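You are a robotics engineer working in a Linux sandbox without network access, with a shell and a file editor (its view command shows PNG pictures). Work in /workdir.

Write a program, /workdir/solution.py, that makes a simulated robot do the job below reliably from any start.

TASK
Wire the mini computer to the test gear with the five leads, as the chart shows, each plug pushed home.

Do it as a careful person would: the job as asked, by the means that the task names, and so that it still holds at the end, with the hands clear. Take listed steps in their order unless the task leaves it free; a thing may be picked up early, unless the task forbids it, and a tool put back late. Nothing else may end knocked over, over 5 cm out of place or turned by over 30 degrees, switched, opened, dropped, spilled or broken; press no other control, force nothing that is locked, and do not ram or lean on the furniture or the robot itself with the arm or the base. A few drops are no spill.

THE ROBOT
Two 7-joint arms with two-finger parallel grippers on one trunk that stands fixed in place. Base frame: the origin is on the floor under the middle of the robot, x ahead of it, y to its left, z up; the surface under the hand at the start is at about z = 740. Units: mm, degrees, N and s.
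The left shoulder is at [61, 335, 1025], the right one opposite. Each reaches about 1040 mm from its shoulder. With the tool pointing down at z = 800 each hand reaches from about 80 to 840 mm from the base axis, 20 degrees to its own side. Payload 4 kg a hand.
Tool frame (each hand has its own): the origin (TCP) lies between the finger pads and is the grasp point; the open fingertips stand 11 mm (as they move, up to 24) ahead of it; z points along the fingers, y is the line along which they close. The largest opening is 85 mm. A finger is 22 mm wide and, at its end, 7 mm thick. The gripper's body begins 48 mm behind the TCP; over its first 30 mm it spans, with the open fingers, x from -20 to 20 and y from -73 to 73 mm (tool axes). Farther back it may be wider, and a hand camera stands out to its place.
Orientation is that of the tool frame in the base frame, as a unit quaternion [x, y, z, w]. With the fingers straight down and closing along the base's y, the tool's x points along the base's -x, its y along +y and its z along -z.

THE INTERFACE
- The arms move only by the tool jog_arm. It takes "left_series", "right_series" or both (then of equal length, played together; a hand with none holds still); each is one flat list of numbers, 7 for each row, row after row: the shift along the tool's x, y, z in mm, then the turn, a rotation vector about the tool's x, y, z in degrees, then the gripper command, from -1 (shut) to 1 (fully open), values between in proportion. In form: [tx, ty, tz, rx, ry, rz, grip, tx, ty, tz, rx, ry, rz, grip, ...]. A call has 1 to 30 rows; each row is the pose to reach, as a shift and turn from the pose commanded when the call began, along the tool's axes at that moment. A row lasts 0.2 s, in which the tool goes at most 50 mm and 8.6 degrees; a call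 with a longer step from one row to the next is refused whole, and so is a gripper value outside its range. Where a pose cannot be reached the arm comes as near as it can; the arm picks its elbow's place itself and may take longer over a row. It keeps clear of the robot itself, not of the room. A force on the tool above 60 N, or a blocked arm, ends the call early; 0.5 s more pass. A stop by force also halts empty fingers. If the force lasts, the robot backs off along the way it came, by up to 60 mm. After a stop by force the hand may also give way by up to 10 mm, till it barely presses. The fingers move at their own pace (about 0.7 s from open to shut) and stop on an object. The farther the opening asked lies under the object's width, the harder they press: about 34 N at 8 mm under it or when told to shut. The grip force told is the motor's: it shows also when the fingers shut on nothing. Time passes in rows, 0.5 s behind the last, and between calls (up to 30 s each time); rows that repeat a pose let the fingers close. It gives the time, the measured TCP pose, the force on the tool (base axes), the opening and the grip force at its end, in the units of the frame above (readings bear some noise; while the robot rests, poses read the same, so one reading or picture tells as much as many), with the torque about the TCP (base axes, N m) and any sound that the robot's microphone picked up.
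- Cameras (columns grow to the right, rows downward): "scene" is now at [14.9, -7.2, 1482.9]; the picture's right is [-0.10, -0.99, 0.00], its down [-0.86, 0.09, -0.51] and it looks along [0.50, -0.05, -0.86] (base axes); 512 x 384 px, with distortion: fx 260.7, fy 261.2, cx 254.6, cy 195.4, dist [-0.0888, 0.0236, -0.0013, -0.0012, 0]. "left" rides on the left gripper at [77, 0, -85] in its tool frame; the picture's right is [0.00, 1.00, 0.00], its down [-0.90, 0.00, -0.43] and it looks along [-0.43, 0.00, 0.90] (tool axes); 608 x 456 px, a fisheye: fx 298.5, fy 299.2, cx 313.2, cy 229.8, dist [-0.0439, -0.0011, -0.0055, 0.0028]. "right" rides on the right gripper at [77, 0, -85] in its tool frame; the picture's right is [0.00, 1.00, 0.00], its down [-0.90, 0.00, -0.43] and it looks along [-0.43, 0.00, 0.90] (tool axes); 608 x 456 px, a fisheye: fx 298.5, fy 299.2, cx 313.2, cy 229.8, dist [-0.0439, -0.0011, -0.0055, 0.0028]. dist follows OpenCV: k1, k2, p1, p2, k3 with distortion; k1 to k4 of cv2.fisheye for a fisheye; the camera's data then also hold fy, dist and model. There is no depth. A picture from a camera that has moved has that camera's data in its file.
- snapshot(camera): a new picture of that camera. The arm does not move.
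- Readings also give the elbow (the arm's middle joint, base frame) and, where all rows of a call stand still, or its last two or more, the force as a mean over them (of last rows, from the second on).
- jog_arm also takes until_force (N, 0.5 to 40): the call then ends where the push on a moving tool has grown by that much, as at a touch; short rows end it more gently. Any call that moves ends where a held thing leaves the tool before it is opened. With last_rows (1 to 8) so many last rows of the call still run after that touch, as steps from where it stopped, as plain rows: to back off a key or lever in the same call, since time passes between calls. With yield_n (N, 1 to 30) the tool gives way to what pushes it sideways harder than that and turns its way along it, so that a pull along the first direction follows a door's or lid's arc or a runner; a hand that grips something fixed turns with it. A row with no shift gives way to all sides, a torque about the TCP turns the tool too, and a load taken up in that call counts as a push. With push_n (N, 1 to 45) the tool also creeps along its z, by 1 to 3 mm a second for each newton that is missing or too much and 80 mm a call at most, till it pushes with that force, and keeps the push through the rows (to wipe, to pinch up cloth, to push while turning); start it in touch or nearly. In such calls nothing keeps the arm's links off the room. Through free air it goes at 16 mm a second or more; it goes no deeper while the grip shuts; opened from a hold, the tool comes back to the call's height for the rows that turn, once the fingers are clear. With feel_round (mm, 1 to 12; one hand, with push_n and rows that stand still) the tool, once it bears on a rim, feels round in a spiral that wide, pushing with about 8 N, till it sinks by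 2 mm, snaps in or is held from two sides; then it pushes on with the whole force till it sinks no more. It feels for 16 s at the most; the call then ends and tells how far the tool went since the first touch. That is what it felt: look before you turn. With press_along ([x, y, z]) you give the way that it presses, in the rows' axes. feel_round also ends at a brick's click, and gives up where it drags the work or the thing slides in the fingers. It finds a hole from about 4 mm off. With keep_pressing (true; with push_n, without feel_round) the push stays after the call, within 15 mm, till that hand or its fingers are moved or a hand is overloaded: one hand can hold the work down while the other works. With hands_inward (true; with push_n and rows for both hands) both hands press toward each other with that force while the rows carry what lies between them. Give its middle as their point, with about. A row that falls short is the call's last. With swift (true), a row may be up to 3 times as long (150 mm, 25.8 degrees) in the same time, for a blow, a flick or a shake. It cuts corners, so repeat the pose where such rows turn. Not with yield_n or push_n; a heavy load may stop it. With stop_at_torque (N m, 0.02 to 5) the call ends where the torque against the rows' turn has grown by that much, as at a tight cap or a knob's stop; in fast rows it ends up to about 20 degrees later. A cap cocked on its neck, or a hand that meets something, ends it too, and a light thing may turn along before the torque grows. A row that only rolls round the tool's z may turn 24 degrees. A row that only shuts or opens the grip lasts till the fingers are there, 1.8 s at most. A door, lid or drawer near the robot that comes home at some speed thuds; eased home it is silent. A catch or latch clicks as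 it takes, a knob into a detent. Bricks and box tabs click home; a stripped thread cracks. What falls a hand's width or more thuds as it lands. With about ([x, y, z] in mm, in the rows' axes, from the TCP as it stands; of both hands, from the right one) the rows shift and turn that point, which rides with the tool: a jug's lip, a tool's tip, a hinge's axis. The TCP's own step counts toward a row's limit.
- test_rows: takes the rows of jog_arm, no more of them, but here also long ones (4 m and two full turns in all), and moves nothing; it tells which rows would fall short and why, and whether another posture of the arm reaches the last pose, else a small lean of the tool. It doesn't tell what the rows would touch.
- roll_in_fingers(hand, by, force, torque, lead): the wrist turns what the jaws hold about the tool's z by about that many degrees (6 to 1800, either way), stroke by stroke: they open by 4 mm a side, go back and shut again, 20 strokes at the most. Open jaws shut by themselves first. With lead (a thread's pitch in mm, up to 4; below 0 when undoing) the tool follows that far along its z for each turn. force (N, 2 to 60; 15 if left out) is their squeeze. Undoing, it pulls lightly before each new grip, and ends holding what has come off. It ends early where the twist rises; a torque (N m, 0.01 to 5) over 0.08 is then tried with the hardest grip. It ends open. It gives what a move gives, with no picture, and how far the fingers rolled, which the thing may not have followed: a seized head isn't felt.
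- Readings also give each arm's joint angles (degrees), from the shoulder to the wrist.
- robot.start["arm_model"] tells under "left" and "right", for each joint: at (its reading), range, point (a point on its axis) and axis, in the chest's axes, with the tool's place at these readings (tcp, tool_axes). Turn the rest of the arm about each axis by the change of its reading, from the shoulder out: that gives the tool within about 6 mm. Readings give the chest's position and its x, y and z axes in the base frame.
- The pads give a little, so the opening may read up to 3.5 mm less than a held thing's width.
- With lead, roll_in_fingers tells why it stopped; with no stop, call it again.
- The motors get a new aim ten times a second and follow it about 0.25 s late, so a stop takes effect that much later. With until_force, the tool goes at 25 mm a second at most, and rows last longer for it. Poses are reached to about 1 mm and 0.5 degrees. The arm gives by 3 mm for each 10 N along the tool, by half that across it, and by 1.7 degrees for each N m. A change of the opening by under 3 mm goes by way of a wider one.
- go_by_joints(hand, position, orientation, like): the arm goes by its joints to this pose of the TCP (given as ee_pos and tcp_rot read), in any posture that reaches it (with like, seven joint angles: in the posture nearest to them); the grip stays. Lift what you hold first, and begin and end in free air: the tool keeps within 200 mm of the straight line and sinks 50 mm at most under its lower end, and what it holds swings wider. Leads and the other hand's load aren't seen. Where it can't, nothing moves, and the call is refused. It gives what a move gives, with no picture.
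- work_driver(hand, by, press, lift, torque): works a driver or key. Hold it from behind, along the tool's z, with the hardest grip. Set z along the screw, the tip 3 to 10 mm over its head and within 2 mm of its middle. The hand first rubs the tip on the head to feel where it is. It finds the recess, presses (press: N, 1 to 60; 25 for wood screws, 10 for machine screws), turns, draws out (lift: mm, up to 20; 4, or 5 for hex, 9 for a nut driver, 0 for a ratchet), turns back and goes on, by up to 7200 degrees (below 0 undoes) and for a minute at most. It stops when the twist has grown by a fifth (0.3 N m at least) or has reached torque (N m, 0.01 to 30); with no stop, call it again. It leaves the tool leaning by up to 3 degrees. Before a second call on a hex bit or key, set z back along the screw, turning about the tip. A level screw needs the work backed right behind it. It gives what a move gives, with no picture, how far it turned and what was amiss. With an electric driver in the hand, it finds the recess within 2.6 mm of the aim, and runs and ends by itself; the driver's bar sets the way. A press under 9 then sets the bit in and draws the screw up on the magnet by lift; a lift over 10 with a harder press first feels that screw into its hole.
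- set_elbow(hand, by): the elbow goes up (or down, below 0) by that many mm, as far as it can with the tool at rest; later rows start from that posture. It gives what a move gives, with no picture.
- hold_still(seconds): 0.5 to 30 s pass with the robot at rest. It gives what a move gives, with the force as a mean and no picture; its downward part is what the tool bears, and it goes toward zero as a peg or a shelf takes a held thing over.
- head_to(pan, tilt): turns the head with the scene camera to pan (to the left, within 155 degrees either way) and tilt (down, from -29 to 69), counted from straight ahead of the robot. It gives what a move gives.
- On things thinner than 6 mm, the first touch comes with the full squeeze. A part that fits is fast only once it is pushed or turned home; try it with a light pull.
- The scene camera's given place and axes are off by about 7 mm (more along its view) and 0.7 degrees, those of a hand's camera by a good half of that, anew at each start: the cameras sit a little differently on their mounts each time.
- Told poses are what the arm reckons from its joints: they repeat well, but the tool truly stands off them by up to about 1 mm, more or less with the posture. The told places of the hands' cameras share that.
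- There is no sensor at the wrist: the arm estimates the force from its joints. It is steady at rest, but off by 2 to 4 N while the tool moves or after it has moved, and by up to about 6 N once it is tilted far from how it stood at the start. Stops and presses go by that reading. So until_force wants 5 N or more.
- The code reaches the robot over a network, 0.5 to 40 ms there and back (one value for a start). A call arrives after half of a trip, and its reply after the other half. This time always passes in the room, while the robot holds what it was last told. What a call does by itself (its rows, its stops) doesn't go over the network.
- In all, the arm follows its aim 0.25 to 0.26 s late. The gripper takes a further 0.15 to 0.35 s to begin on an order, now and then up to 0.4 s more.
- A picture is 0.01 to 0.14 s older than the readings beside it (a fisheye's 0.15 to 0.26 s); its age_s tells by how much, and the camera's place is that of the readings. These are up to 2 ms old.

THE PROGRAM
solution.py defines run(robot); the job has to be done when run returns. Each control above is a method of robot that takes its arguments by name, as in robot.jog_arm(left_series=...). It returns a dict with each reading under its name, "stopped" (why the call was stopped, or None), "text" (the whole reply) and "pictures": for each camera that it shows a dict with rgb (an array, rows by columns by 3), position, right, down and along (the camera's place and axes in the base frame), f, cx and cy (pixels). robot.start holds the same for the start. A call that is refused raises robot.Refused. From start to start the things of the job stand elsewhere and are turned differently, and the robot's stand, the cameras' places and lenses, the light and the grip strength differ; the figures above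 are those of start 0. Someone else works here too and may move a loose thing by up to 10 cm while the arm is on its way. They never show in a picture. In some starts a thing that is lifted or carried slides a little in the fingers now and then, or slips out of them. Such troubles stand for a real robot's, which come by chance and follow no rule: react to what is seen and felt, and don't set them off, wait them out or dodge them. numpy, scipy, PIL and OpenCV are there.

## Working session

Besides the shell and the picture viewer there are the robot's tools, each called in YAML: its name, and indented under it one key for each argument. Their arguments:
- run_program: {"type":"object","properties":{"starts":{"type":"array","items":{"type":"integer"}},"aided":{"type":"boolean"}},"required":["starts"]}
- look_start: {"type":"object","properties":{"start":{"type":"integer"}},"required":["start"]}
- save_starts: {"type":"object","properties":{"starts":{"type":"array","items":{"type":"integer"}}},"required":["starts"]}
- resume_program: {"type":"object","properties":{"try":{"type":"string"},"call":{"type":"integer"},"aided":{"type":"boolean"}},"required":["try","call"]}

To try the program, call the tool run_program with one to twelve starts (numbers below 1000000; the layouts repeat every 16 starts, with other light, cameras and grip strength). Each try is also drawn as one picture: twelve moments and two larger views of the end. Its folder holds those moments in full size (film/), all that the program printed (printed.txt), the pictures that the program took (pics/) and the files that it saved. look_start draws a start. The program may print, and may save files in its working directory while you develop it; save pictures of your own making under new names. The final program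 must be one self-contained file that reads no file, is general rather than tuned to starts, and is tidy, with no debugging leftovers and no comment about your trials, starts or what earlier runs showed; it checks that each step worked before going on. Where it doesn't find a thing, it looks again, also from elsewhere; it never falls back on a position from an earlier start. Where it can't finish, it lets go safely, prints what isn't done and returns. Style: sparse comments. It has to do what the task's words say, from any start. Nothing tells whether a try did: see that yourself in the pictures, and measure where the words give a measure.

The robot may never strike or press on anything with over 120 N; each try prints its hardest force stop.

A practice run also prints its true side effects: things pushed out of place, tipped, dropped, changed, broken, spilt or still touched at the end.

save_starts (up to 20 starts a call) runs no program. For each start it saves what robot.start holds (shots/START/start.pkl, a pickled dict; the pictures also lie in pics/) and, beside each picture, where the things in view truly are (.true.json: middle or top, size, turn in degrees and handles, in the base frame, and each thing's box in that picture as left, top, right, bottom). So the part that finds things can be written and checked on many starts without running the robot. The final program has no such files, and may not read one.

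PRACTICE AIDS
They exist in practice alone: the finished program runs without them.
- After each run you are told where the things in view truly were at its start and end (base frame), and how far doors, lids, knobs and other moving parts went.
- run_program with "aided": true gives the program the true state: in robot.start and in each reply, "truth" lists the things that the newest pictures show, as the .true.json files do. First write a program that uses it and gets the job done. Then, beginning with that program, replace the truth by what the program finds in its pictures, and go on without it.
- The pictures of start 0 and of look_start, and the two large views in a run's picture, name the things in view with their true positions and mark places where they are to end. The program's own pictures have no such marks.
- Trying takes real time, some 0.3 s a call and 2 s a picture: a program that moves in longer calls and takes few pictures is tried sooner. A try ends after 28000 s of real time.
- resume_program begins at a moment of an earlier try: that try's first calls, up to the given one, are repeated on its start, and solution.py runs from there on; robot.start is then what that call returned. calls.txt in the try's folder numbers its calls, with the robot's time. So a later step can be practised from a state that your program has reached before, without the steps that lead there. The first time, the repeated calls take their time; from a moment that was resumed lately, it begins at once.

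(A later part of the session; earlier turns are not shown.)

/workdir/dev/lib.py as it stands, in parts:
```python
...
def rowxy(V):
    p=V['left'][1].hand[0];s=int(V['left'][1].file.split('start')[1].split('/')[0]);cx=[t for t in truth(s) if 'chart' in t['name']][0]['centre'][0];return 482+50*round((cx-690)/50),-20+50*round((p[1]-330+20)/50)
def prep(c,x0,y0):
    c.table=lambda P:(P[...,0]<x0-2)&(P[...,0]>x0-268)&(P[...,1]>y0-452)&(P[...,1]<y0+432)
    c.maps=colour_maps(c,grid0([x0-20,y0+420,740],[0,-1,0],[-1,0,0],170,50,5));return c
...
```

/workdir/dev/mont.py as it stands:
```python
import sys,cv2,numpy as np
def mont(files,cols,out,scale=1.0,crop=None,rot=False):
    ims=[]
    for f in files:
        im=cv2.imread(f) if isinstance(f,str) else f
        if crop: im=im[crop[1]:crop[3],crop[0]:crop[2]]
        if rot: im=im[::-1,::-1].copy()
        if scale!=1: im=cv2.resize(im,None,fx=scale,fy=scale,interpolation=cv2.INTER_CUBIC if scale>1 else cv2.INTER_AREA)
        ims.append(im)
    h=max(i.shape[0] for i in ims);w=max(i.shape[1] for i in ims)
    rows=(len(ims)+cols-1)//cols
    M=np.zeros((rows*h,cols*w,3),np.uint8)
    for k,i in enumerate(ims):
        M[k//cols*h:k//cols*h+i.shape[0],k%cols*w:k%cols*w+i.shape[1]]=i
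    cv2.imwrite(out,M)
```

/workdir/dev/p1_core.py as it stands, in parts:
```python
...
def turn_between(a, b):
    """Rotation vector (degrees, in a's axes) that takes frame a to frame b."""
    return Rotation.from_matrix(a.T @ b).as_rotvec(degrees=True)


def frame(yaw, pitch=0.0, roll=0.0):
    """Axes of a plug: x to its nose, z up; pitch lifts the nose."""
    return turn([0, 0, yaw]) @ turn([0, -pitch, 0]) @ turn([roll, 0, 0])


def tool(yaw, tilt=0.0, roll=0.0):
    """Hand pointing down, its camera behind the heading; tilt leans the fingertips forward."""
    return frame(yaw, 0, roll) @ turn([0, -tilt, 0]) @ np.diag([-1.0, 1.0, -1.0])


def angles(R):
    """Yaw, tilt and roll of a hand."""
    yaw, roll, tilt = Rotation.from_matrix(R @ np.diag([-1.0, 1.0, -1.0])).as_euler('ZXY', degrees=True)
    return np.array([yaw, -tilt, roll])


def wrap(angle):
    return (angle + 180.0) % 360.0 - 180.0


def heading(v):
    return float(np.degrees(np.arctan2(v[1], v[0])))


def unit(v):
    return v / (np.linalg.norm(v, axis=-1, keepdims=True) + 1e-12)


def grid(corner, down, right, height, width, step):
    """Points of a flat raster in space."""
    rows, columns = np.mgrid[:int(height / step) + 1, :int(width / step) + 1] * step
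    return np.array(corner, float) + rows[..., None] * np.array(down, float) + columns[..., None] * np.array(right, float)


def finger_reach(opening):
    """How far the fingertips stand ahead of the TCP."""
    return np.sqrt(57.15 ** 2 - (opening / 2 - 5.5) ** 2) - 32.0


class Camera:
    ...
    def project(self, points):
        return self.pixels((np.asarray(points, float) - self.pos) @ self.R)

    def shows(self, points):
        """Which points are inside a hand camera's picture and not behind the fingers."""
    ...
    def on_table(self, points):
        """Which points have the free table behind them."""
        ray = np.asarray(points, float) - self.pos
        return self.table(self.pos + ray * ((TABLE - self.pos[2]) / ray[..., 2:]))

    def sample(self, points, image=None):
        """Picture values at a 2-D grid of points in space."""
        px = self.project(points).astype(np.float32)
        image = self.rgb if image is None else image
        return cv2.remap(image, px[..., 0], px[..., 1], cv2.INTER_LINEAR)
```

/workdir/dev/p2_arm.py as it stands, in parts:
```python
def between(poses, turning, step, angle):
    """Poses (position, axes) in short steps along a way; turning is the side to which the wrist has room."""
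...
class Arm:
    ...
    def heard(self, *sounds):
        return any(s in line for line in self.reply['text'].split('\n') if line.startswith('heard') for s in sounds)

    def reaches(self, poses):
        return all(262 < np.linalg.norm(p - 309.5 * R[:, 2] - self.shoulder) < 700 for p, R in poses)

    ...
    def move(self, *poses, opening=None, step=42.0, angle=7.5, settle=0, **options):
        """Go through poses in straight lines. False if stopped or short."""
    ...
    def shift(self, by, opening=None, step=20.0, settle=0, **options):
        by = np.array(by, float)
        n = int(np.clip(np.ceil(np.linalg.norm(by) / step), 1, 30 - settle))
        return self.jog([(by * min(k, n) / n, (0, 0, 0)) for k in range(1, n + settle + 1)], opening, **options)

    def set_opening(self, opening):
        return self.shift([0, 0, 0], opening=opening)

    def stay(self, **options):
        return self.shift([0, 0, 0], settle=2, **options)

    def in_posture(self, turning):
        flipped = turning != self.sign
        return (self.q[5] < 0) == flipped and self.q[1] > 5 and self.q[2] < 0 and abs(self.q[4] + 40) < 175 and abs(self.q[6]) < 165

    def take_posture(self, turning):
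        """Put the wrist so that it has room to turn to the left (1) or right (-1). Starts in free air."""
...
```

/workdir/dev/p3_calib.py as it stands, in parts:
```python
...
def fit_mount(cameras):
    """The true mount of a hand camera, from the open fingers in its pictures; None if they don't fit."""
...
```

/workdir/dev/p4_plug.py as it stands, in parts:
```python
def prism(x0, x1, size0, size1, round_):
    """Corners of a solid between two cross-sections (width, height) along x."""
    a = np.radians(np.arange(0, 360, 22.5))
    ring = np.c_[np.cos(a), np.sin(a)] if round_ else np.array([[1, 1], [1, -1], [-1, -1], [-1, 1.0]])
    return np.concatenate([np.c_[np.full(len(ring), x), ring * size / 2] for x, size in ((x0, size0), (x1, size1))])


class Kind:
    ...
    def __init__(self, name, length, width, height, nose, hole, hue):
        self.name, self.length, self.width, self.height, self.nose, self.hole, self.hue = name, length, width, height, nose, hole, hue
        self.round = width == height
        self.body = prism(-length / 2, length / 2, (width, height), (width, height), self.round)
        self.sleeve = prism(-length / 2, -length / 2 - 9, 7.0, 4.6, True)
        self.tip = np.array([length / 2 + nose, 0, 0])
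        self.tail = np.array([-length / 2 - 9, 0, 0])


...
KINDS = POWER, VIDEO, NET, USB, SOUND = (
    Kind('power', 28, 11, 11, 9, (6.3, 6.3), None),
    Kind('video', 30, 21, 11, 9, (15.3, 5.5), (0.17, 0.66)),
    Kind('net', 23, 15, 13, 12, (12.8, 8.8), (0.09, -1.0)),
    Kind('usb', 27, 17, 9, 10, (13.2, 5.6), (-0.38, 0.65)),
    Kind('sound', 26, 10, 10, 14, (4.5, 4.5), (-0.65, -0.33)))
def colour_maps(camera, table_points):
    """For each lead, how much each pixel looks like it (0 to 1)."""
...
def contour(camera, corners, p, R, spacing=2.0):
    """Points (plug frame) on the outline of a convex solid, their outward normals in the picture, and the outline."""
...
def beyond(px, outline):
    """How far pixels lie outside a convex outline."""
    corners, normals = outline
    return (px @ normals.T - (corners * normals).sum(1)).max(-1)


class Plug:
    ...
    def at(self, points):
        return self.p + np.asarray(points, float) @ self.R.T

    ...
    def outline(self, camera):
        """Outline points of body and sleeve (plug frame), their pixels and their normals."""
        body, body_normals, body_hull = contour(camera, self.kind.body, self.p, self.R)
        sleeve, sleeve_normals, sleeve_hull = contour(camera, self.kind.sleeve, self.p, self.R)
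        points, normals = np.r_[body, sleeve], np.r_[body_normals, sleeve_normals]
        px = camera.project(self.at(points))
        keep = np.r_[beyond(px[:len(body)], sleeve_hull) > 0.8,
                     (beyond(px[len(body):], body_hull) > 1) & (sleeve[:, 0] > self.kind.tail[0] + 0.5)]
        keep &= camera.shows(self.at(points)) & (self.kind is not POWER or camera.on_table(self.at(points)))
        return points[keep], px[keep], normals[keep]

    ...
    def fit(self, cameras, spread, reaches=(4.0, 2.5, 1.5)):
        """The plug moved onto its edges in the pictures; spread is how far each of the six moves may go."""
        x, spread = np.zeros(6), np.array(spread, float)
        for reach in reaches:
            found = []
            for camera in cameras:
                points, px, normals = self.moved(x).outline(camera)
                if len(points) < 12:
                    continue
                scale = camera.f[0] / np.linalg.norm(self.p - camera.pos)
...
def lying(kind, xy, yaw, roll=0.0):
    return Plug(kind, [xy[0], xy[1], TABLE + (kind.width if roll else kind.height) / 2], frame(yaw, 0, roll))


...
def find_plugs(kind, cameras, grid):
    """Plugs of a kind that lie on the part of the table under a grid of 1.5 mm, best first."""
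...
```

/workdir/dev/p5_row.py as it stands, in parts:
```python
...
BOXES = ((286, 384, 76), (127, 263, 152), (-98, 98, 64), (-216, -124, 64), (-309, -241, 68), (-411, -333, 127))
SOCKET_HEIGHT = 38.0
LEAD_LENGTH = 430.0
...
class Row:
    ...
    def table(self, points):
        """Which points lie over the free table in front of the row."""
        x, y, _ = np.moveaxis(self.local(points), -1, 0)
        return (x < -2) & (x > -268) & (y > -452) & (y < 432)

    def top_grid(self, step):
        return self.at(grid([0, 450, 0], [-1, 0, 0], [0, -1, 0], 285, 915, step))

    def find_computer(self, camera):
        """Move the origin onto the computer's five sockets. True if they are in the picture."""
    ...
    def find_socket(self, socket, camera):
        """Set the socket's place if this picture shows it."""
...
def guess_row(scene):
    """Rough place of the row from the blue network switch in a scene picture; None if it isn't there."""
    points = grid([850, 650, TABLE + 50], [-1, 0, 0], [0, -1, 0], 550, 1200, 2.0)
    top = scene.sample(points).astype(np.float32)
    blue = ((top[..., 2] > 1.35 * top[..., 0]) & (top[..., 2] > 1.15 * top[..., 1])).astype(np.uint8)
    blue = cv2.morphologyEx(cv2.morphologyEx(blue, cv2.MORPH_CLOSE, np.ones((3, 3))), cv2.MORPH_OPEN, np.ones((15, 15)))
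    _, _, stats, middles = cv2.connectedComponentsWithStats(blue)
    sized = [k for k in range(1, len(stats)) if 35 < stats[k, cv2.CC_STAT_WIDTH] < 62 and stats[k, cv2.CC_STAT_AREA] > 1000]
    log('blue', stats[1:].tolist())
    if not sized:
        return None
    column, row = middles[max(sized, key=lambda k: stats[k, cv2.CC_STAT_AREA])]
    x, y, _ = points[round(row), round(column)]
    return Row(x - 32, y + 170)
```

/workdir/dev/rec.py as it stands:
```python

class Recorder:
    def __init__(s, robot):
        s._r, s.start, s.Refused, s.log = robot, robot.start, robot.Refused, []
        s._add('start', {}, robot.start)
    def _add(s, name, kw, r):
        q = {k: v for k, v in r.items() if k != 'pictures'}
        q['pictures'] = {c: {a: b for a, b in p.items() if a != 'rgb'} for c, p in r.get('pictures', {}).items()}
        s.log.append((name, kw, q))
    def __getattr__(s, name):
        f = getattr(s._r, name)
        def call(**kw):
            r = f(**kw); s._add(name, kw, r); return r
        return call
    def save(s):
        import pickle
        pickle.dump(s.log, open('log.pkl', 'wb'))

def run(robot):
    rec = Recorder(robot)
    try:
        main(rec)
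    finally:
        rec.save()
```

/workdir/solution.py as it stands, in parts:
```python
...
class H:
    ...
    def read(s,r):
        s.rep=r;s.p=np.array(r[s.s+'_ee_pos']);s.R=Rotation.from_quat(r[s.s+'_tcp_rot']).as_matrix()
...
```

```bash
cd /workdir; sed -i 's/return Row(x - 32, y + 170)/return Row(x - 54, y + 168)/' dev/p5_row.py
python3 - <<'EOF'
s=open('/workdir/dev/p4_plug.py').read()
s=s.replace("(self.kind is not POWER or camera.on_table(self.at(points)))","(self.kind is not POWER or self.p[2] > TABLE + 20 or camera.on_table(self.at(points)))")
open('/workdir/dev/p4_plug.py','w').write(s)
EOF
cat > dev/p6_plan.py <<'EOF'


def hand_shape(opening):
    """Points on the outside of fingers, wrist and camera (tool frame)."""
    w, tip = opening / 2, finger_reach(opening)
    knuckle = 64 + 0.21 * w
    zs, ys = np.array([(-78, 45), (-66, knuckle), (-46, knuckle), (tip - 50, min(w + 36, knuckle)), (tip - 37, min(w + 31, knuckle)),
                       (tip - 33, w + 14), (tip - 15, w + 13.5), (tip, w + 8)]).T
    z = np.unique(np.r_[zs, np.arange(-78, tip, 6.0)])
    points = [np.c_[x * np.where(z < -40, 17, 11), y * np.interp(z, zs, ys), z] for x in (-1, 1) for y in (-1, 0, 1)]
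    a = np.radians(np.arange(0, 360, 20))
    points += [np.c_[r * np.cos(a), r * np.sin(a), np.full(len(a), z)] for z, r in ((-78, 39), (-100, 39), (-120, 42), (-140, 48), (-180, 50))]
    points.append([(x, y, z) for x in (60, 80, 100) for y in (-24, 0, 24) for z in (-70, -90, -112)])
    return np.concatenate(points)


def clearance(row, poses, opening, spare=None):
    """Least distance of a hand at these poses from the gear, the chart and the plugs that are in."""
    solids = [(0, lo, 0, 200, hi, top) for lo, hi, top in BOXES] + [(100, -460, 0, 400, 440, 268)]
    for socket in row.sockets:
        if socket.plugged and socket is not spare:
            y, half = row.local(socket.p)[1], socket.kind.width / 2
            solids += [(-42, y - half, 0, 0, y + half, SOCKET_HEIGHT + 7), (-65, y - 3, 0, 0, y + 3, SOCKET_HEIGHT)]
    solids, shape = np.array(solids, float), hand_shape(opening)
    points = row.local(np.concatenate([p + shape @ R.T for p, R in poses]))
    points = points[points[:, 0] > -100, None]
    gaps = np.maximum(np.maximum(solids[:, :3] - points, points - solids[:, 3:]), 0)
    return np.linalg.norm(gaps, axis=-1).min(initial=35.0)


def pinch_pose(point, yaw, tilt, width):
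    """Hand pose that pinches a thing at a point, with the fingertips just off the table."""
    R, lean = tool(yaw, tilt), np.radians(tilt)
    past = (point[2] - TABLE - 0.6 - 9.5 * abs(np.sin(lean))) / np.cos(lean)
    return point + R[:, 2] * (past - finger_reach(width)), R


def raised(pose, z):
    return np.r_[pose[0][:2], z], pose[1]


def clutter(plug, camera, opening):
    """Area (mm2) of other things where the fingers and the plug's nose need room."""
    kind, back = plug.kind, plug.kind.grip - 13
    local = grid([back, opening / 2 + 9, 3 - kind.height / 2], [1, 0, 0], [0, -1, 0], kind.tip[0] - back, opening + 18, 1.0)
    points = plug.at(local)
    room = ((local[..., 0] < back + 26) | (np.abs(local[..., 1]) < kind.width / 2 + 4)) & camera.shows(points) & camera.table(points)
    px, scale = camera.project(points), camera.f[0] / np.linalg.norm(plug.p - camera.pos)
    solid = prism(kind.tail[0] - 8, kind.tip[0], (kind.width, kind.height), (kind.width, kind.height), kind.round)
    apart = beyond(px, contour(camera, solid, plug.p, plug.R)[2]) > 1 + 2.5 * scale
    return float(sum((room & (camera.sample(points, camera.maps[k]) > 0.5) & (apart | (k not in (kind, POWER)))).sum() for k in KINDS))


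class Way:
    """How one arm takes a plug from the table to a socket."""

    def __init__(self, row, arm, plug, socket, tilt, gap):
        self.row, self.arm, self.plug, self.socket, self.tilt, self.gap = row, arm, plug, socket, tilt, gap
        self.opening = plug.kind.width + 2 * gap
        self.turning = 1 if wrap(plug.yaw - 80) > -105 and wrap(plug.yaw - 80) < 115 else -1
        self.grasp = pinch_pose(plug.at([plug.kind.grip, 0, 0]), plug.yaw, tilt, plug.kind.width)
        self.hold(plug, *self.grasp)

    def hold(self, plug, p, R):
        """Note how the plug sits in the hand; the jaws centre and square it."""
        axis = R.T @ plug.R[:, 0]
        self.held_p = (R.T @ (plug.p - p)) * [1, 0, 1]
        self.held_R = tool(0, np.degrees(np.arctan2(axis[2], -axis[0]))).T

    def held(self, p, R):
        return Plug(self.plug.kind, p + R @ self.held_p, R @ self.held_R)

    def facing(self, gap, rise=0.0):
        """Hand pose with the plug's nose that far in front of the socket."""
        R = self.row.R @ self.held_R.T
        return self.socket.p - self.row.R @ (self.plug.kind.tip + [gap, 0, -rise]) - R @ self.held_p, R

    def carry(self):
        """Poses from the grasp to just above and before the socket, or None."""
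        end = self.facing(16, 14)
        for z, back in ((820, 85), (830, 130), (870, 110), (940, 110)):
            def drawn_back(pose):
                return raised((pose[0] - self.row.R[:, 0] * max(0, self.row.local(pose[0])[0] + back), pose[1]), z)
            poses = [raised(self.grasp, z), drawn_back(self.grasp), drawn_back(end), raised(end, z), end]
            steps = between(poses, self.turning, 30, 15)
            if self.arm.reaches(steps) and clearance(self.row, steps, self.plug.kind.width) > 3:
                return poses
        return None

    def possible(self):
        home = self.facing(-self.plug.kind.nose)
        return (self.arm.reaches([self.grasp, raised(self.grasp, 940), home, raised(home, 940)])
                and clearance(self.row, [self.grasp], self.opening) > 3
                and clearance(self.row, [home], self.plug.kind.width) > 1.5 and self.carry() is not None)


class Survey:
    """The table as a set of pictures from above shows it."""

    STEP = 1.5

    def __init__(self, row, cameras):
        self.row, self.cameras, self.grid = row, cameras, row.top_grid(self.STEP)
        self.loose = {}
        for kind in KINDS:
            sockets = [s for s in row.sockets if s.kind is kind]
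            missing = sum(not s.plugged for s in sockets)
            found = find_plugs(kind, cameras, self.grid) if missing else []
            seated = [seated_plug(row, s) for s in sockets if s.plugged]
            self.loose[kind] = [p for p in found if not any(self.hides(s, p) for s in seated)][:missing]

    def nearest(self, plug):
        return min(self.cameras, key=lambda c: np.linalg.norm(c.pos - plug.p) + 1000 * (not c.shows(plug.p[None])[0]))

    def hides(self, seated, plug):
        return any(np.linalg.norm(c.project(seated.p) - c.project(plug.p)) < 12 for c in self.cameras)

    def tops(self):
        """Per lead: where it is seen from above, and where it lies right on the table."""
        points = self.grid + 2.5 * UP
        far = np.array([np.linalg.norm(points - c.pos, axis=-1) + 1000 * ~c.shows(points) for c in self.cameras])
        order, free = np.argsort(far, 0)[:2], self.row.table(points)
        unseen = np.take_along_axis(far, order, 0) > 1000
        out = {}
        for kind in KINDS:
            first, second = np.take_along_axis(np.array([c.sample(points, c.maps[kind]) for c in self.cameras]), order, 0) * (free & ~unseen)
            out[kind] = first, (first > 0.35) & ((cv2.dilate(second, np.ones((5, 5))) > 0.25) | unseen[1])
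        return out

    def cell(self, points):
        """Row and column in the top grid."""
        offset = self.row.local(self.grid[0, 0]) - self.row.local(points)
        return tuple(np.clip(np.round(offset[..., i] / self.STEP).astype(int), 0, self.grid.shape[i] - 1) for i in (0, 1))

    def along_cable(self, mask, point):
        """Distance of each cell from a point, going along a cable; inf where it doesn't lead."""
        path = cv2.dilate(mask.astype(np.uint8), np.ones((5, 5)))
        reached = (np.linalg.norm((self.grid - point)[..., :2], axis=-1) < 9).astype(np.uint8)
        distance = np.where(reached, 0.0, np.inf)
        kernels = [cv2.getStructuringElement(shape, (3, 3)) for shape in (cv2.MORPH_CROSS, cv2.MORPH_RECT)]
        for k in range(int(LEAD_LENGTH / self.STEP)):
            new = cv2.dilate(reached, kernels[k % 2]) & path & ~reached
            distance[new > 0] = 9 + k * self.STEP
            reached |= new
        return distance


def seated_plug(row, socket):
    return Plug(socket.kind, socket.p - row.R[:, 0] * (socket.kind.length / 2 + 1), row.R)
EOF
cat > dev/p7_job.py <<'EOF'


class Job:
    def __init__(self, robot):
        self.robot = robot
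        self.arms = self.left, self.right = Arm(robot, 'left'), Arm(robot, 'right')
        self.row, self.mishaps = None, []
        self.random = np.random.default_rng(0)

    def look(self, arm):
        camera = arm.look()
        camera.table = self.row.table
        points = self.row.top_grid(7.0)
        camera.maps = colour_maps(camera, points[8:-4, 4:-4])
        return camera

    def go(self, arm, pose, opening=None, settle=0):
        """Take an empty hand to a pose, over the top of the gear if need be."""
        self.make_room(arm, arm.p, pose[0])
        here, wide = (arm.p, arm.R), max(arm.opening, opening or 0)
        if clearance(self.row, between([here, pose], arm.turning, 20, 10), wide) > 15 and min(arm.p[2], pose[0][2]) > 815:
            return arm.move(pose, opening=opening, settle=settle)
        top = max(940, arm.p[2])
        return arm.move(raised(here, top)) and arm.move(raised(pose, max(940, pose[0][2])), pose, opening=opening, settle=settle)

    def make_room(self, arm, *points):
        """Send the other arm aside from where this one will work."""
        other = self.left if arm is self.right else self.right
        need = max(other.sign * p[1] for p in points) + 310
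        if other.sign * other.p[1] < need - 10:
            top = max(other.p[2], 960)
            other.move(raised((other.p, other.R), top), (np.array([390, other.sign * need, top]), tool(0)))

    def set_posture(self, arm, turning):
        if arm.in_posture(turning):
            return True
        arm.move(raised((arm.p, arm.R), max(arm.p[2], 960)), (np.r_[380, arm.p[1], 1060], tool(0)))
        return arm.take_posture(turning)

    def start(self):
        """Bring the arms aside, find the row of gear, and calibrate the hand cameras."""
        for arm in self.arms:
            arm.turning = arm.sign if arm.q[5] > 0 else -arm.sign
            arm.move((np.r_[400, arm.p[1], 1110], arm.R), (np.r_[400, 430 * arm.sign, 1100], tool(0)), opening=85)
        for arm in self.arms:
            arm.take_posture(1)
            log('posture', arm.side, arm.q, arm.turning)
        for head in (None, (0, 55), (10, 48), (-15, 60)):
            if head:
                self.robot.head_to(pan=head[0], tilt=head[1])
            self.row = guess_row(Camera(self.robot.snapshot(camera='scene')['pictures']['scene']))
            if self.row and self.calibrate() and self.find_row():
                return True
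        return False

    def calibrate(self):
        for arm in self.arms:
            cameras = []
            for x, y, z, yaw in ((-150, 170, 880, 70), (-160, 270, 860, 100), (-170, 220, 840, 60), (-140, 120, 900, 90)):
                if arm.mount is MOUNT and self.go(arm, (self.row.at([x, y * arm.sign, z - TABLE]), tool(yaw * arm.turning)), 85, settle=1):
                    cameras.append(arm.look())
                    arm.mount = (len(cameras) > 1 and fit_mount(cameras)) or MOUNT
            log('mount', arm.side, arm.mount[0], len(cameras))
        return all(arm.mount is not MOUNT for arm in self.arms)

    def view_face(self, y, attempt=0):
        """A picture of the faces of the gear, at a place along the row."""
        x, side, z, tilt = ((-72, 0, 120, 22), (-80, 25, 100, 25), (-60, -25, 125, 14), (-95, 0, 95, 30))[attempt % 4]
        pose = self.row.at([x, y + side, z]), tool(self.row.yaw, tilt)
        arms = [arm for arm in self.arms if arm.reaches([pose])] or self.arms
        arm = min(arms, key=lambda arm: np.linalg.norm(arm.shoulder - pose[0]))
        self.go(arm, pose, 85, settle=1)
        return self.look(arm)

    def find_row(self):
        for attempt in range(4):
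            camera = self.view_face(0, attempt)
            if self.row.find_computer(camera):
                self.find_sockets([camera])
                return True
        return False

    def find_sockets(self, cameras=()):
        for camera in cameras:
            for socket in self.row.sockets[:5]:
                self.row.find_socket(socket, camera)
        for socket in sorted(self.row.sockets, key=lambda s: (s.places[0] < 0, abs(s.places[0]))):
            for attempt in range(4):
                if socket.p is None:
                    self.row.find_socket(socket, self.view_face(np.mean(socket.places), attempt))
        log('sockets', [None if s.p is None else s.p[:2].round(1).tolist() for s in self.row.sockets])

    def survey(self):
        cameras = []
        for arm in sorted(self.arms, key=lambda arm: arm.sign * self.row.local(arm.p)[1]):
            for y in (110, 330):
                self.go(arm, (self.row.at([-105, y * arm.sign, 220]), tool(self.row.yaw)), 85, settle=1)
                cameras.append(self.look(arm))
        view = Survey(self.row, cameras)
        log('survey t', self.left.reply['time_s'], [(k.name, p.p[:2].round().tolist(), round(p.yaw), round(p.score, 2)) for k in KINDS for p in view.loose[k]])
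        return view

    def open_sockets(self, kind):
        return [s for s in self.row.sockets if s.kind is kind and not s.plugged and s.p is not None]

    def way_for(self, plug, socket, gaps=(4.5, 3.0)):
        middle = (plug.p + socket.p) / 2
        for arm in sorted(self.arms, key=lambda arm: np.linalg.norm(arm.shoulder - middle)):
            for gap in gaps:
                for tilt in (10, 15, 19, 4):
                    way = Way(self.row, arm, plug, socket, tilt, gap)
                    if way.possible():
                        return way
        return None

    def troubles(self, plug):
        return sum(kind is plug.kind and np.linalg.norm(p - plug.p) < 12 for kind, p in self.mishaps)

    def ready_way(self, view, kind):
        """The best way to put in one of a lead's plugs as they lie; None if none is free enough."""
        options = []
        for plug in view.loose[kind]:
            camera = view.nearest(plug)
            gaps = [gap for gap in (4.5, 3.0) if clutter(plug, camera, kind.width + 2 * gap) < 25]
            log(' clutter', kind.name, plug.p[:2].round(), clutter(plug, camera, kind.width + 9), gaps, self.troubles(plug))
            for socket in self.open_sockets(kind) if gaps and self.troubles(plug) < 2 else ():
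                way = self.way_for(plug, socket, gaps)
                if way:
                    cost = 30 * self.troubles(plug) - 20 * plug.score
                    for twin in view.loose[kind]:
                        for other in self.open_sockets(kind):
                            if twin is not plug and other is not socket:
                                crossed = (twin.p - plug.p) @ plug.R[:, 1] * ((other.p - socket.p) @ self.row.R[:, 1]) < 0
                                cost += 40 * crossed + 25 * (self.way_for(twin, other) is None)
                    options.append((cost, way))
        return min(options, key=lambda o: o[0])[1] if options else None

    def lead_order(self, view):
        """Leads that are half done first, then those that lie on top and will bury the fewest loose plugs."""
        def cost(kind):
            ys = [s.places[0] for s in self.row.sockets if s.kind is kind]
            depth = 70 + 0.5 * np.sqrt(LEAD_LENGTH ** 2 - np.ptp(ys) ** 2)
            others = [self.row.local(p.p) for k in KINDS if k is not kind for p in view.loose[k]]
            buried = sum(min(ys) - 30 < y < max(ys) + 30 and x > -depth for x, y, _ in others)
            covered = sum(clutter(p, view.nearest(p), kind.width + 6) >= 25 for p in view.loose[kind])
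            begun = any(s.plugged for s in self.row.sockets if s.kind is kind)
            stuck = sum(k is kind for k, _ in self.mishaps) // 3
            return buried + 3 * covered - 10 * begun + 8 * stuck
        return sorted((kind for kind in KINDS if self.open_sockets(kind)), key=cost)

    def pick(self, way):
        """Take the plug from the table. Gives the way as it turned out, or None."""
        arm, kind = way.arm, way.plug.kind
        if not self.set_posture(arm, way.turning):
            return None
        self.make_room(arm, way.grasp[0], way.socket.p)
        plug = way.plug
        for _ in range(2):
            if not self.go(arm, raised(way.grasp, way.grasp[0][2] + 58), way.opening, settle=2):
                return None
            camera = self.look(arm)
            near = self.row.at(grid(self.row.local(plug.p) * [1, 1, 0] + [45, 45, 0], [-1, 0, 0], [0, -1, 0], 90, 90, Survey.STEP))
            found = [p for p in find_plugs(kind, [camera], near) if np.linalg.norm(p.p - plug.p) < 22]
            log(' close', [(p.p.round(1), round(p.yaw, 1), round(p.score, 2), clutter(p, camera, way.opening)) for p in found], truth(arm, kind))
            if not found:
                return None
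            before, plug = plug, found[0]
            gaps = [gap for gap in (way.gap, 3.0) if clutter(plug, camera, kind.width + 2 * gap) < 30]
            way = next((w for w in (Way(self.row, arm, plug, way.socket, tilt, gap) for gap in gaps for tilt in (way.tilt, 10, 15, 19, 4))
                        if w.possible() and w.turning == arm.turning), None)
            if way is None:
                return None
            if np.linalg.norm(plug.p - before.p) < 8 and abs(wrap(plug.yaw - before.yaw)) < 15:
                break
        if not self.lower(arm, way.grasp, way.opening):
            return None
        way.hold(plug, arm.p, arm.R)
        arm.set_opening(0)
        arm.stay()
        log(' shut', arm.p - way.grasp[0], arm.width, arm.force, way.held_p, angles(way.held_R.T))
        if abs(arm.width - kind.width) > 1.2:
            self.let_go(arm, way.opening)
            return None
        return way

    def lower(self, arm, pose, opening):
        """Bring open fingers down to the table. False if they land on something."""
        arm.move(raised(pose, pose[0][2] + 16), opening=opening, settle=1)
        rest = arm.force
        arm.move(pose, step=6, settle=2)
        if np.abs(arm.p - pose[0]).max() > 0.8 and arm.force[2] - rest[2] < 3:
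            arm.move(pose, settle=2)
        log(' lower', arm.p - pose[0], arm.force - rest)
        if arm.p[2] - pose[0][2] > 2.0:
            arm.shift(50 * UP)
            return False
        return True

    def let_go(self, arm, opening):
        arm.set_opening(opening)
        arm.stay()
        arm.shift(50 * UP)

    def still_held(self, way):
        """Look at the plug in the fingers and note any slide. False if it is gone or sits too badly."""
        arm = way.arm
        if abs(arm.width - way.plug.kind.width) > 1.5:
            return False
        camera = self.look(arm)
        expected = way.held(*camera.hand)
        seen = expected.fit([camera], (3, 0.5, 1.0, 1, 3, 1))
        log(' held', (seen.p - expected.p) @ expected.R, turn_between(expected.R, seen.R), seen.score, 'exp', expected.p, truth(arm, way.plug.kind))
        return True

    def press_in(self, way):
        """Feel for the socket and push the plug home."""
        arm, kind = way.arm, way.plug.kind
        for side, rise in ((0, 0), (0, 3), (0, -3)):
            p, R = way.facing(4, rise)
            arm.move((p, R), step=10, settle=2)
            if np.abs(arm.p - p).max() > 0.7:
                arm.move((p, R), settle=2)
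            before = arm.p
            ahead = [float(v) for v in arm.R.T @ self.row.R[:, 0]]
            nose = [float(v) for v in way.held_p + way.held_R @ kind.tip]
            arm.stay(push_n=14, feel_round=4, press_along=ahead, about=nose)
            log(' feel', arm.p - way.facing(0)[0], angles(arm.R) - angles(R), arm.force, notes(arm))
            if arm.heard('snap', 'click'):
                return True
            arm.move(way.facing(10), step=5)
        return False

    def put_down(self, way):
        arm = way.arm
        p, R = way.facing(110)
        arm.move(raised((arm.p, arm.R), 820), raised((p, R), 820))
        arm.move(raised((p, R), way.grasp[0][2] + 5), step=12)
        self.let_go(arm, way.opening)

    def plug_in(self, way):
        kind, lay = way.plug.kind, way.plug.p
        log('PLUG', way.socket.name, way.arm.side, way.tilt, way.gap, way.plug.p.round(), round(way.plug.yaw))
        way = self.pick(way)
        if way is None:
            self.mishaps.append((kind, lay))
            return
        arm = way.arm
        self.still_held(way)
        ok = arm.move(*way.carry(), way.facing(16), step=24, angle=6, settle=1)
        log(' carried', ok, arm.q, arm.force, notes(arm))
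        if ok and self.still_held(way) and self.press_in(way):
            way.socket.plugged = True
            self.let_go(arm, kind.width + 8)
            log(' IN', notes(arm))
        else:
            self.mishaps.append((kind, lay))
            self.put_down(way)

    def work(self):
        if not self.start():
            return
        for _ in range(ROUNDS):
            if all(s.plugged for s in self.row.sockets):
                break
            view = self.survey()
            for kind in self.lead_order(view):
                way = self.ready_way(view, kind)
                if way:
                    self.plug_in(way)
                    break
                if self.draw_out(view, kind):
                    break
            else:
                break
        self.survey()

    def draw_out(self, view, kind):
        return False


def main(robot):
    job = Job(robot)
    job.work()
    print('done', sum(s.plugged for s in job.row.sockets))
EOF
cat > dev/dbg.py <<'EOF'

np.set_printoptions(precision=1,suppress=True,linewidth=200)
ROUNDS=14
REC=[]
def log(*a):
    with open('out.txt','a') as f: f.write('[%d] '%(len(REC[0].log)-1)+' '.join(str(round(float(x),2)) if isinstance(x,(float,np.floating)) else str(x).replace('array','').replace('np.float64','') for x in a)+'\n')
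def notes(A):
    return [l.split(';')[0].replace('the %s tool went since the '%A.side,'').split('hand): ')[-1] for l in A.reply['text'].split('\n') if not l.startswith(('left_','right_','chest','head','time_s')) and 'joints allow' not in l]
def truth(A,kind):
    T=REC[0].log[-1][2].get('truth')
    if not T:return ''
    if isinstance(T,dict):T=T.get('things',T)
    col=dict(power='black',video='purple',net='yellow',usb='blue',sound='green')[kind.name]
    t=[t for t in T if col in t['name'] and 'plug' in t['name']]
    if not t:return ''
    t=min(t,key=lambda t:np.linalg.norm(np.array(t['centre'])-A.p));F=frame(t['yaw']+90)
    return 'TRUE %s %d tilt%d'%(np.array(t['centre'])+F[:,0]*{'power':-1.1,'video':-2,'net':-2.8,'usb':-1.3,'sound':-3.6}[kind.name],wrap(t['yaw']+90),t['tilt'])
EOF
sed -i 's/    rec = Recorder(robot)/    rec = Recorder(robot); REC.append(rec)/' dev/rec.py
sed -i 's/        self.tail = np.array(\[-length \/ 2 - 9, 0, 0\])/&\n        self.grip = length \/ 2 - 17/' dev/p4_plug.py
cat > build.sh <<'EOF'
#!/bin/bash
cd /workdir; cat dev/p[0-9]_*.py dev/dbg.py $1 dev/rec.py > solution.py; python3 -c "import ast;ast.parse(open('solution.py').read())"
EOF
chmod +x build.sh; ./build.sh
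cat > dev/t21.py <<'EOF'
from lib import *
import lib
class FA(Arm):
    def __init__(s,side):s.side=side;s.sign=1 if side=='left' else -1;s.shoulder=np.array([61.0,335*s.sign,1025]);s.turning=1
J=Job.__new__(Job);J.arms=J.left,J.right=FA('left'),FA('right');J.mishaps=[]
for s in (0,4,6,10,11):
    V=survey(s);x0,y0=rowxy(V);cams=[prep(V[h][i],x0,y0) for h in V for i in (1,6)]
    J.row=Row(x0,y0)
    for so in J.row.sockets:so.p=J.row.at([0,so.places[0],38])
    t0=time.time();view=Survey(J.row,cams);print(s,[k.name for k in J.lead_order(view)],time.time()-t0)
    for k in KINDS:
        t0=time.time();w=J.ready_way(view,k);print('   ->',w and (w.socket.name,w.arm.side,w.tilt,w.gap,w.plug.p[:2].round(),w.carry()[0][0][2]),'%.1f'%(time.time()-t0))
EOF
cd dev; python3 t21.py 2>&1 | head -90
```

```text
0 ['sound', 'video', 'usb', 'power', 'net'] 0.843247652053833
 clutter power [380. 301.] 0.0 [4.5, 3.0] 0
 clutter power [424. 295.] 0.0 [4.5, 3.0] 0
   -> ('bench supply MINI', 'left', 10, 4.5, array([380., 301.]), np.float64(820.0)) 0.0
 clutter video [260. 195.] 0.0 [4.5, 3.0] 0
 clutter video [299. 176.] 0.0 [4.5, 3.0] 0
   -> ('test screen VIDEO', 'left', 15, 4.5, array([260., 195.]), np.float64(820.0)) 0.0
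 clutter net [458.  66.] 18.0 [4.5, 3.0] 0
 clutter net [423.  92.] 50.0 [] 0
   -> None 0.0
 clutter usb [252. -69.] 0.0 [4.5, 3.0] 0
 clutter usb [296. -72.] 1.0 [4.5, 3.0] 0
   -> ('computer USB', 'right', 10, 4.5, array([252., -69.]), np.float64(820.0)) 0.0
 clutter sound [ 423. -206.] 0.0 [4.5, 3.0] 0
 clutter sound [ 463. -223.] 0.0 [4.5, 3.0] 0
   -> ('computer SOUND', 'right', 10, 4.5, array([ 423., -206.]), np.float64(820.0)) 0.0
4 ['video', 'power', 'usb', 'net', 'sound'] 1.180288553237915
 clutter power [424. 218.] 0.0 [4.5, 3.0] 0
 clutter power [464. 236.] 0.0 [4.5, 3.0] 0
   -> None 0.0
 clutter video [251.  85.] 0.0 [4.5, 3.0] 0
 clutter video [289. 107.] 0.0 [4.5, 3.0] 0
   -> ('test screen VIDEO', 'left', 15, 4.5, array([251.,  85.]), np.float64(820.0)) 0.0
 clutter net [406. -22.] 0.0 [4.5, 3.0] 0
 clutter net [440.   5.] 0.0 [4.5, 3.0] 0
   -> ('computer NET', 'right', 10, 4.5, array([406., -22.]), np.float64(820.0)) 0.0
 clutter usb [ 316. -167.] 0.0 [4.5, 3.0] 0
 clutter usb [ 280. -192.] 0.0 [4.5, 3.0] 0
   -> ('backup drive USB', 'right', 10, 4.5, array([ 316., -167.]), np.float64(820.0)) 0.0
 clutter sound [ 433. -113.] 141.0 [] 0
 clutter sound [452. -92.] 206.0 [] 0
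   -> None 0.0
6 ['video', 'power', 'net', 'sound', 'usb'] 0.9036870002746582
 clutter power [500. 326.] 0.0 [4.5, 3.0] 0
 clutter power [457. 330.] 0.0 [4.5, 3.0] 0
   -> ('bench supply MINI', 'left', 10, 4.5, array([457., 330.]), np.float64(820.0)) 0.0
 clutter video [370. 325.] 0.0 [4.5, 3.0] 0
 clutter video [326. 322.] 0.0 [4.5, 3.0] 0
   -> ('computer VIDEO', 'left', 10, 4.5, array([370., 325.]), np.float64(820.0)) 0.0
 clutter net [447.  32.] 0.0 [4.5, 3.0] 0
 clutter net [485.  54.] 0.0 [4.5, 3.0] 0
   -> ('computer NET', 'left', 10, 4.5, array([447.,  32.]), np.float64(820.0)) 0.0
 clutter usb [376. -70.] 0.0 [4.5, 3.0] 0
 clutter usb [420. -77.] 50.0 [] 0
   -> ('computer USB', 'right', 10, 4.5, array([376., -70.]), np.float64(820.0)) 0.0
 clutter sound [ 523. -226.] 0.0 [4.5, 3.0] 0
 clutter sound [ 479. -224.] 0.0 [4.5, 3.0] 0
   -> None 0.0
10 ['video', 'usb', 'power', 'net', 'sound'] 0.9206490516662598
 clutter power [432. 368.] 0.0 [4.5, 3.0] 0
 clutter power [467. 342.] 0.0 [4.5, 3.0] 0
   -> None 0.0
 clutter video [256. 131.] 0.0 [4.5, 3.0] 0
 clutter video [295. 151.] 0.0 [4.5, 3.0] 0
   -> ('test screen VIDEO', 'left', 15, 4.5, array([256., 131.]), np.float64(820.0)) 0.0
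 clutter net [473.  92.] 0.0 [4.5, 3.0] 0
 clutter net [430.  83.] 0.0 [4.5, 3.0] 0
   -> None 0.0
 clutter usb [ 296. -130.] 0.0 [4.5, 3.0] 0
 clutter usb [ 336. -148.] 0.0 [4.5, 3.0] 0
   -> ('computer USB', 'right', 4, 4.5, array([ 296., -130.]), np.float64(820.0)) 0.0
 clutter sound [ 468. -104.] 86.0 [] 0
 clutter sound [ 424. -105.] 196.0 [] 0
   -> None 0.0
11 ['video', 'power', 'net', 'usb', 'sound'] 0.8777847290039062
 clutter power [566. 357.] 0.0 [4.5, 3.0] 0
 clutter power [524. 344.] 0.0 [4.5, 3.0] 0
   -> None 0.0
 clutter video [347. 247.] 0.0 [4.5, 3.0] 0
 clutter video [387. 226.] 0.0 [4.5, 3.0] 0
   -> ('test screen VIDEO', 'left', 15, 4.5, array([347., 247.]), np.float64(820.0)) 0.0
 clutter net [472.  -5.] 0.0 [4.5, 3.0] 0
 clutter net [434. -28.] 0.0 [4.5, 3.0] 0
   -> ('network switch TEST', 'right', 10, 4.5, array([472.,  -5.]), np.float64(820.0)) 0.0
 clutter usb [ 414. -147.] 0.0 [4.5, 3.0] 0
 clutter usb [ 375. -128.] 0.0 [4.5, 3.0] 0
   -> ('backup drive USB', 'right', 10, 4.5, array([ 414., -147.]), np.float64(820.0)) 0.0
 clutter sound [ 478. -235.] 0.0 [4.5, 3.0] 0
 clutter sound [ 440. -259.] 0.0 [4.5, 3.0] 0
   -> ('test speaker INPUT', 'right', 10, 4.5, array([ 478., -235.]), np.float64(820.0)) 0.0
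```

```bash
cd /workdir; python3 - <<'EOF'
s=open('dev/p6_plan.py').read()
a=s.index('def pinch_pose');b=s.index('def raised')
s=s[:a]+'''def pinch_pose(point, yaw, lean, width, opening):
    """Hand pose that pinches a thing at a point, with the fingertips just off the table."""
    R = tool(yaw, *lean)
    past = (point[2] - TABLE - 0.5 - 9.5 * abs(R[2, 0]) - opening / 2 * abs(R[2, 1])) / -R[2, 2]
    return point + R[:, 2] * (past - finger_reach(width)), R


def wrist_side(yaw):
    return 1 if -105 < wrap(yaw - 80) < 115 else -1


'''+s[b:]
s=s.replace('''    def __init__(self, row, arm, plug, socket, tilt, gap):
        self.row, self.arm, self.plug, self.socket, self.tilt, self.gap = row, arm, plug, socket, tilt, gap
        self.opening = plug.kind.width + 2 * gap
        self.turning = 1 if wrap(plug.yaw - 80) > -105 and wrap(plug.yaw - 80) < 115 else -1
        self.grasp = pinch_pose(plug.at([plug.kind.grip, 0, 0]), plug.yaw, tilt, plug.kind.width)
''','''    LEANS = [(tilt, roll) for roll in (0, 7, -7, 13, -13) for tilt in (10, 15, 4, 19) if tilt + abs(roll) < 29]

    def __init__(self, row, arm, plug, socket, lean, gap):
        self.row, self.arm, self.plug, self.socket, self.lean, self.gap = row, arm, plug, socket, lean, gap
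        self.opening, self.turning = plug.kind.width + 2 * gap, wrist_side(plug.yaw)
        self.grasp = pinch_pose(plug.at([plug.kind.grip, 0, 0]), plug.yaw, lean, plug.kind.width, self.opening)
''')
s+='''

def towed(start, spot, ends, length):
    """Where a point at start gets to on a slack line, as the line's other end goes from spot to each of ends."""
    at = np.tile(start, (len(ends), 1))
    for t in np.linspace(0, 1, 25):
        hand = spot + (ends - spot) * t
        far = np.linalg.norm(at - hand, axis=1, keepdims=True)
        at = hand + (at - hand) * np.minimum(1, length / (far + 1e-6))
    return at


def cable_spots(view, tops, kind):
    """Points and headings at which a lead's cable lies on the table with room for the fingers."""
    seen, flat = tops[kind]
    others = np.max([tops[k][0] for k in KINDS if k is not kind], 0) > 0.5
    smooth = cv2.GaussianBlur(seen, (0, 0), 1.2)
    slope = cv2.Sobel(smooth, -1, 0, 1) + 1j * cv2.Sobel(smooth, -1, 1, 0)
    grain = ndimage.gaussian_filter(slope ** 2, 3)
    ridge = flat & (smooth > 0.8 * cv2.dilate(smooth, np.ones((3, 3)))) & (np.abs(grain) > 0.6 * ndimage.gaussian_filter(np.abs(slope) ** 2, 3))
    zone, spots = grid([-13, 17, 0], [1, 0, 0], [0, -1, 0], 26, 34, 2.0), []
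    for cell in map(tuple, np.argwhere(ridge)):
        p, yaw = view.grid[cell] + 2 * UP, view.row.yaw + np.degrees(np.angle(grain[cell])) / 2 + 90
        if any(np.linalg.norm(p - q) < 12 for q, _ in spots) or any(np.linalg.norm(p - plug.p) < 36 for plug in view.loose[kind]):
            continue
        cells = view.cell(p + zone @ frame(yaw).T)
        if others[cells].sum() + (seen[cells] > 0.5)[np.abs(zone[..., 1]) > 9].sum() < 4:
            spots.append((p, yaw))
    return spots


def cable_grasp(row, arm, p, yaw, end):
    """Hand poses that take a cable at p, draw it to end and lay it down; None if there is no room."""
    for lean in ((0, 0), (12, 0), (0, 12), (0, -12), (20, 0)):
        for way_round in sorted((wrap(yaw), wrap(yaw + 180)), key=lambda a: abs(wrap(a - 45))):
            grasp = pinch_pose(p, way_round, lean, 4, 16)
            laid = grasp[0] + (end - p) * [1, 1, 0] + 6 * UP, grasp[1]
            poses = [grasp, raised(grasp, grasp[0][2] + 32), raised(laid, grasp[0][2] + 32), laid]
            if (wrist_side(way_round) == 1 and arm.reaches(poses + [raised(grasp, 940), raised(laid, 940)])
                    and clearance(row, [grasp] + between(poses, 1, 20, 10), 16) > 3):
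                return poses
    return None
'''
open('dev/p6_plan.py','w').write(s)
s=open('dev/p7_job.py').read()
s=s.replace('''            for gap in gaps:
                for tilt in (10, 15, 19, 4):
                    way = Way(self.row, arm, plug, socket, tilt, gap)
                    if way.possible():
                        return way
        return None
''','''            way = self.way_with(arm, plug, socket, gaps)
            if way:
                return way
        return None

    def way_with(self, arm, plug, socket, gaps):
        ways = (Way(self.row, arm, plug, socket, lean, gap) for lean in Way.LEANS for gap in gaps)
        return next((way for way in ways if way.possible()), None)
''')
s=s.replace('''            way = next((w for w in (Way(self.row, arm, plug, way.socket, tilt, gap) for gap in gaps for tilt in (way.tilt, 10, 15, 19, 4))
                        if w.possible() and w.turning == arm.turning), None)
            if way is None:
''','''            way = self.way_with(arm, plug, way.socket, gaps)
            if way is None or abs(wrap(plug.yaw - before.yaw)) > 60:
''').replace("for gap in (way.gap, 3.0) if","for gap in (4.5, 3.0) if").replace("way.tilt, way.gap","way.lean, way.gap")
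s=s.replace("arm.move(raised(pose, pose[0][2] + 16), opening=opening, settle=1)","arm.move((pose[0] - 16 * pose[1][:, 2], pose[1]), opening=opening, settle=1)")
s=s.replace('''    def draw_out(self, view, kind):
        return False
''','''    def plan_pull(self, view, kind):
        """Arm and hand poses that draw one of a lead's plugs into the open by its cable; None if there are none."""
        tops, row = view.tops(), self.row
        crowded = (np.max([tops[k][0] for k in KINDS if k is not kind], 0) > 0.5) | ~row.table(view.grid) | (row.local(view.grid)[..., 0] > -45)
        room = np.minimum(ndimage.distance_transform_edt(~crowded) * view.STEP, 35)
        anchors = [s.p - 45 * row.R[:, 0] for s in row.sockets if s.kind is kind and s.plugged]
        targets = row.at(grid([-70, 400, 2], [-1, 0, 0], [0, -1, 0], 180, 820, 20.0)).reshape(-1, 3)
        spots, options = cable_spots(view, tops, kind), []
        for plug in view.loose[kind]:
            tail = plug.at(kind.tail) * [1, 1, 0] + (TABLE + 2) * UP
            along = view.along_cable(tops[kind][0] > 0.3, tail)
            for p, yaw in spots:
                length = along[view.cell(p)] if np.isfinite(along[view.cell(p)]) else 60 + 1.3 * np.linalg.norm(p - tail)
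                ends = targets[np.linalg.norm(targets - p, axis=1) < 300]
                for anchor in anchors:
                    ends = ends[np.linalg.norm(ends - anchor, axis=1) < max(LEAD_LENGTH - length - 45, np.linalg.norm(p - anchor))]
                if not 20 < length < 330 or not len(ends):
                    continue
                tails = towed(tail, p, ends, length)
                moved = np.linalg.norm(tails - tail, axis=1)
                noses = unit(tails - ends)
                worth = (np.min([room[view.cell(tails + d * noses)] for d in (5, 22, 40)], 0) - 0.03 * np.linalg.norm(ends - p, axis=1)
                         - 0.03 * length - 100 * (moved < 25) + self.random.normal(0, 1 + 2 * self.pulls[kind], len(ends)))
                options += [(worth[k], p, yaw, ends[k], lying(kind, tails[k] + 22 * noses[k], heading(noses[k])), length) for k in np.argsort(-worth)[:8]]
        log(' spots', len(spots), len(options))
        for worth, p, yaw, end, plug, length in sorted(options, key=lambda o: -o[0])[:150]:
            for arm in sorted(self.arms, key=lambda arm: np.linalg.norm(arm.shoulder - p)):
                poses = worth > -50 and cable_grasp(row, arm, p, yaw, end)
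                if poses and any(self.way_for(plug, socket, [4.5]) for socket in self.open_sockets(kind)):
                    log('PULL', kind.name, arm.side, worth, p, yaw, 'to', end, 'length', length, 'plug', plug.p, plug.yaw)
                    return arm, p, poses
        return None

    def draw_out(self, view, kind):
        """Pull a lead by its cable, so that a plug which can't be taken comes to lie in the open."""
        plan = self.plan_pull(view, kind)
        if plan is None:
            return False
        arm, spot, (grasp, *rest) = plan
        self.pulls[kind] += 1
        self.make_room(arm, spot, rest[-1][0])
        if not (self.set_posture(arm, 1) and self.go(arm, raised(grasp, grasp[0][2] + 58), 16, settle=2)):
            return True
        camera = self.look(arm)
        axes = frame(angles(grasp[1])[0])
        strip = camera.sample(spot + grid([-7, 12, 0], [1, 0, 0], [0, -1, 0], 14, 24, 0.5) @ axes.T, camera.maps[kind]).mean(0)
        strip = ndimage.uniform_filter1d(strip, 7)
        aside = (12 - 0.5 * np.argmax(strip)) * axes[:, 1]
        log(' cable', strip.max(), aside)
        if strip.max() > 0.35 and self.lower(arm, (grasp[0] + aside, grasp[1]), 16):
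            arm.set_opening(0)
            arm.stay()
            log(' pinched', arm.width, arm.force)
            if arm.width < 5.5:
                arm.move(*rest, step=14)
                log(' drawn', arm.width, arm.force, notes(arm))
            self.let_go(arm, 20)
        return True
''')
s=s.replace("self.row, self.mishaps = None, []","self.row, self.mishaps, self.pulls = None, [], dict.fromkeys(KINDS, 0)")
s=s.replace("stuck = sum(k is kind for k, _ in self.mishaps) // 3","stuck = (sum(k is kind for k, _ in self.mishaps) + self.pulls[kind]) // 4")
open('dev/p7_job.py','w').write(s)
s=open('dev/t21.py').read()
s=s.replace("J.mishaps=[]","J.mishaps=[];J.pulls=dict.fromkeys(KINDS,0);J.random=np.random.default_rng(0)")
s=s[:s.index('    for k in KINDS:')]+'''    for k in KINDS:
        QUIET[0]=1;t0=time.time();w=J.ready_way(view,k);QUIET[0]=0;print('   ->',k.name,w and (w.socket.name,w.arm.side,w.lean,w.gap,w.plug.p[:2].round()),'%.1f'%(time.time()-t0))
        if not w: t0=time.time();J.plan_pull(view,k);print(time.time()-t0)
'''
open('dev/t21.py','w').write(s)
EOF
./build.sh; cd dev; python3 t21.py 2>&1 | head -90
```

```text
0 ['sound', 'video', 'usb', 'power', 'net'] 0.8022952079772949
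   -> power ('bench supply MINI', 'left', (10, 0), 4.5, array([380., 301.])) 0.0
   -> video ('test screen VIDEO', 'left', (15, 0), 4.5, array([260., 195.])) 0.0
   -> net None 0.1
 spots 33 464
PULL net left 32.7 [395.   53.5 742. ] 57.66 to [332.   0. 742.] length 25.5 plug [367.79  31.23 746.5 ] 41.11
0.36449694633483887
   -> usb ('computer USB', 'right', (10, 0), 4.5, array([252., -69.])) 0.0
   -> sound ('computer SOUND', 'right', (10, 0), 4.5, array([ 423., -206.])) 0.1
4 ['video', 'power', 'usb', 'net', 'sound'] 1.1410531997680664
   -> power ('bench supply MINI', 'left', (4, -13), 3.0, array([424., 218.])) 0.1
   -> video ('test screen VIDEO', 'left', (15, 0), 4.5, array([251.,  85.])) 0.0
   -> net ('computer NET', 'right', (10, 0), 4.5, array([406., -22.])) 0.2
   -> usb ('backup drive USB', 'right', (10, 0), 4.5, array([ 316., -167.])) 0.0
   -> sound None 0.0
 spots 15 240
PULL sound left 27.03 [ 438.5 -227.   742. ] 65.25 to [ 252. -180.  742.] length 112.5 plug [ 384.98 -159.85  745.  ] 8.61
0.310976505279541
6 ['video', 'power', 'net', 'sound', 'usb'] 0.8189084529876709
   -> power ('bench supply MINI', 'left', (10, 0), 4.5, array([457., 330.])) 0.1
   -> video ('computer VIDEO', 'left', (10, 0), 4.5, array([370., 325.])) 0.0
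   -> net ('computer NET', 'left', (10, 0), 4.5, array([447.,  32.])) 0.1
   -> usb ('computer USB', 'right', (10, 0), 4.5, array([376., -70.])) 0.0
   -> sound ('computer SOUND', 'right', (10, -7), 4.5, array([ 479., -224.])) 0.1
10 ['video', 'usb', 'power', 'net', 'sound'] 0.9684648513793945
   -> power ('bench supply MINI', 'left', (10, -7), 4.5, array([432., 368.])) 0.1
   -> video ('test screen VIDEO', 'left', (15, 0), 4.5, array([256., 131.])) 0.0
   -> net ('computer NET', 'left', (10, -7), 3.0, array([430.,  83.])) 0.2
   -> usb ('computer USB', 'right', (4, 0), 4.5, array([ 296., -130.])) 0.0
   -> sound None 0.0
 spots 30 392
PULL sound left 32.27 [ 425.  -166.5  742. ] 90.59 to [ 332. -210.  742.] length 39.0 plug [ 384.22 -178.48  745.  ] 31.12
0.42485570907592773
11 ['video', 'power', 'net', 'usb', 'sound'] 0.7482008934020996
   -> power ('bench supply MINI', 'left', (10, -13), 4.5, array([524., 344.])) 0.1
   -> video ('test screen VIDEO', 'left', (15, 0), 4.5, array([347., 247.])) 0.0
   -> net ('network switch TEST', 'right', (10, 0), 4.5, array([472.,  -5.])) 0.0
   -> usb ('backup drive USB', 'right', (10, 0), 4.5, array([ 414., -147.])) 0.0
   -> sound ('test speaker INPUT', 'right', (10, 0), 4.5, array([ 478., -235.])) 0.0
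```

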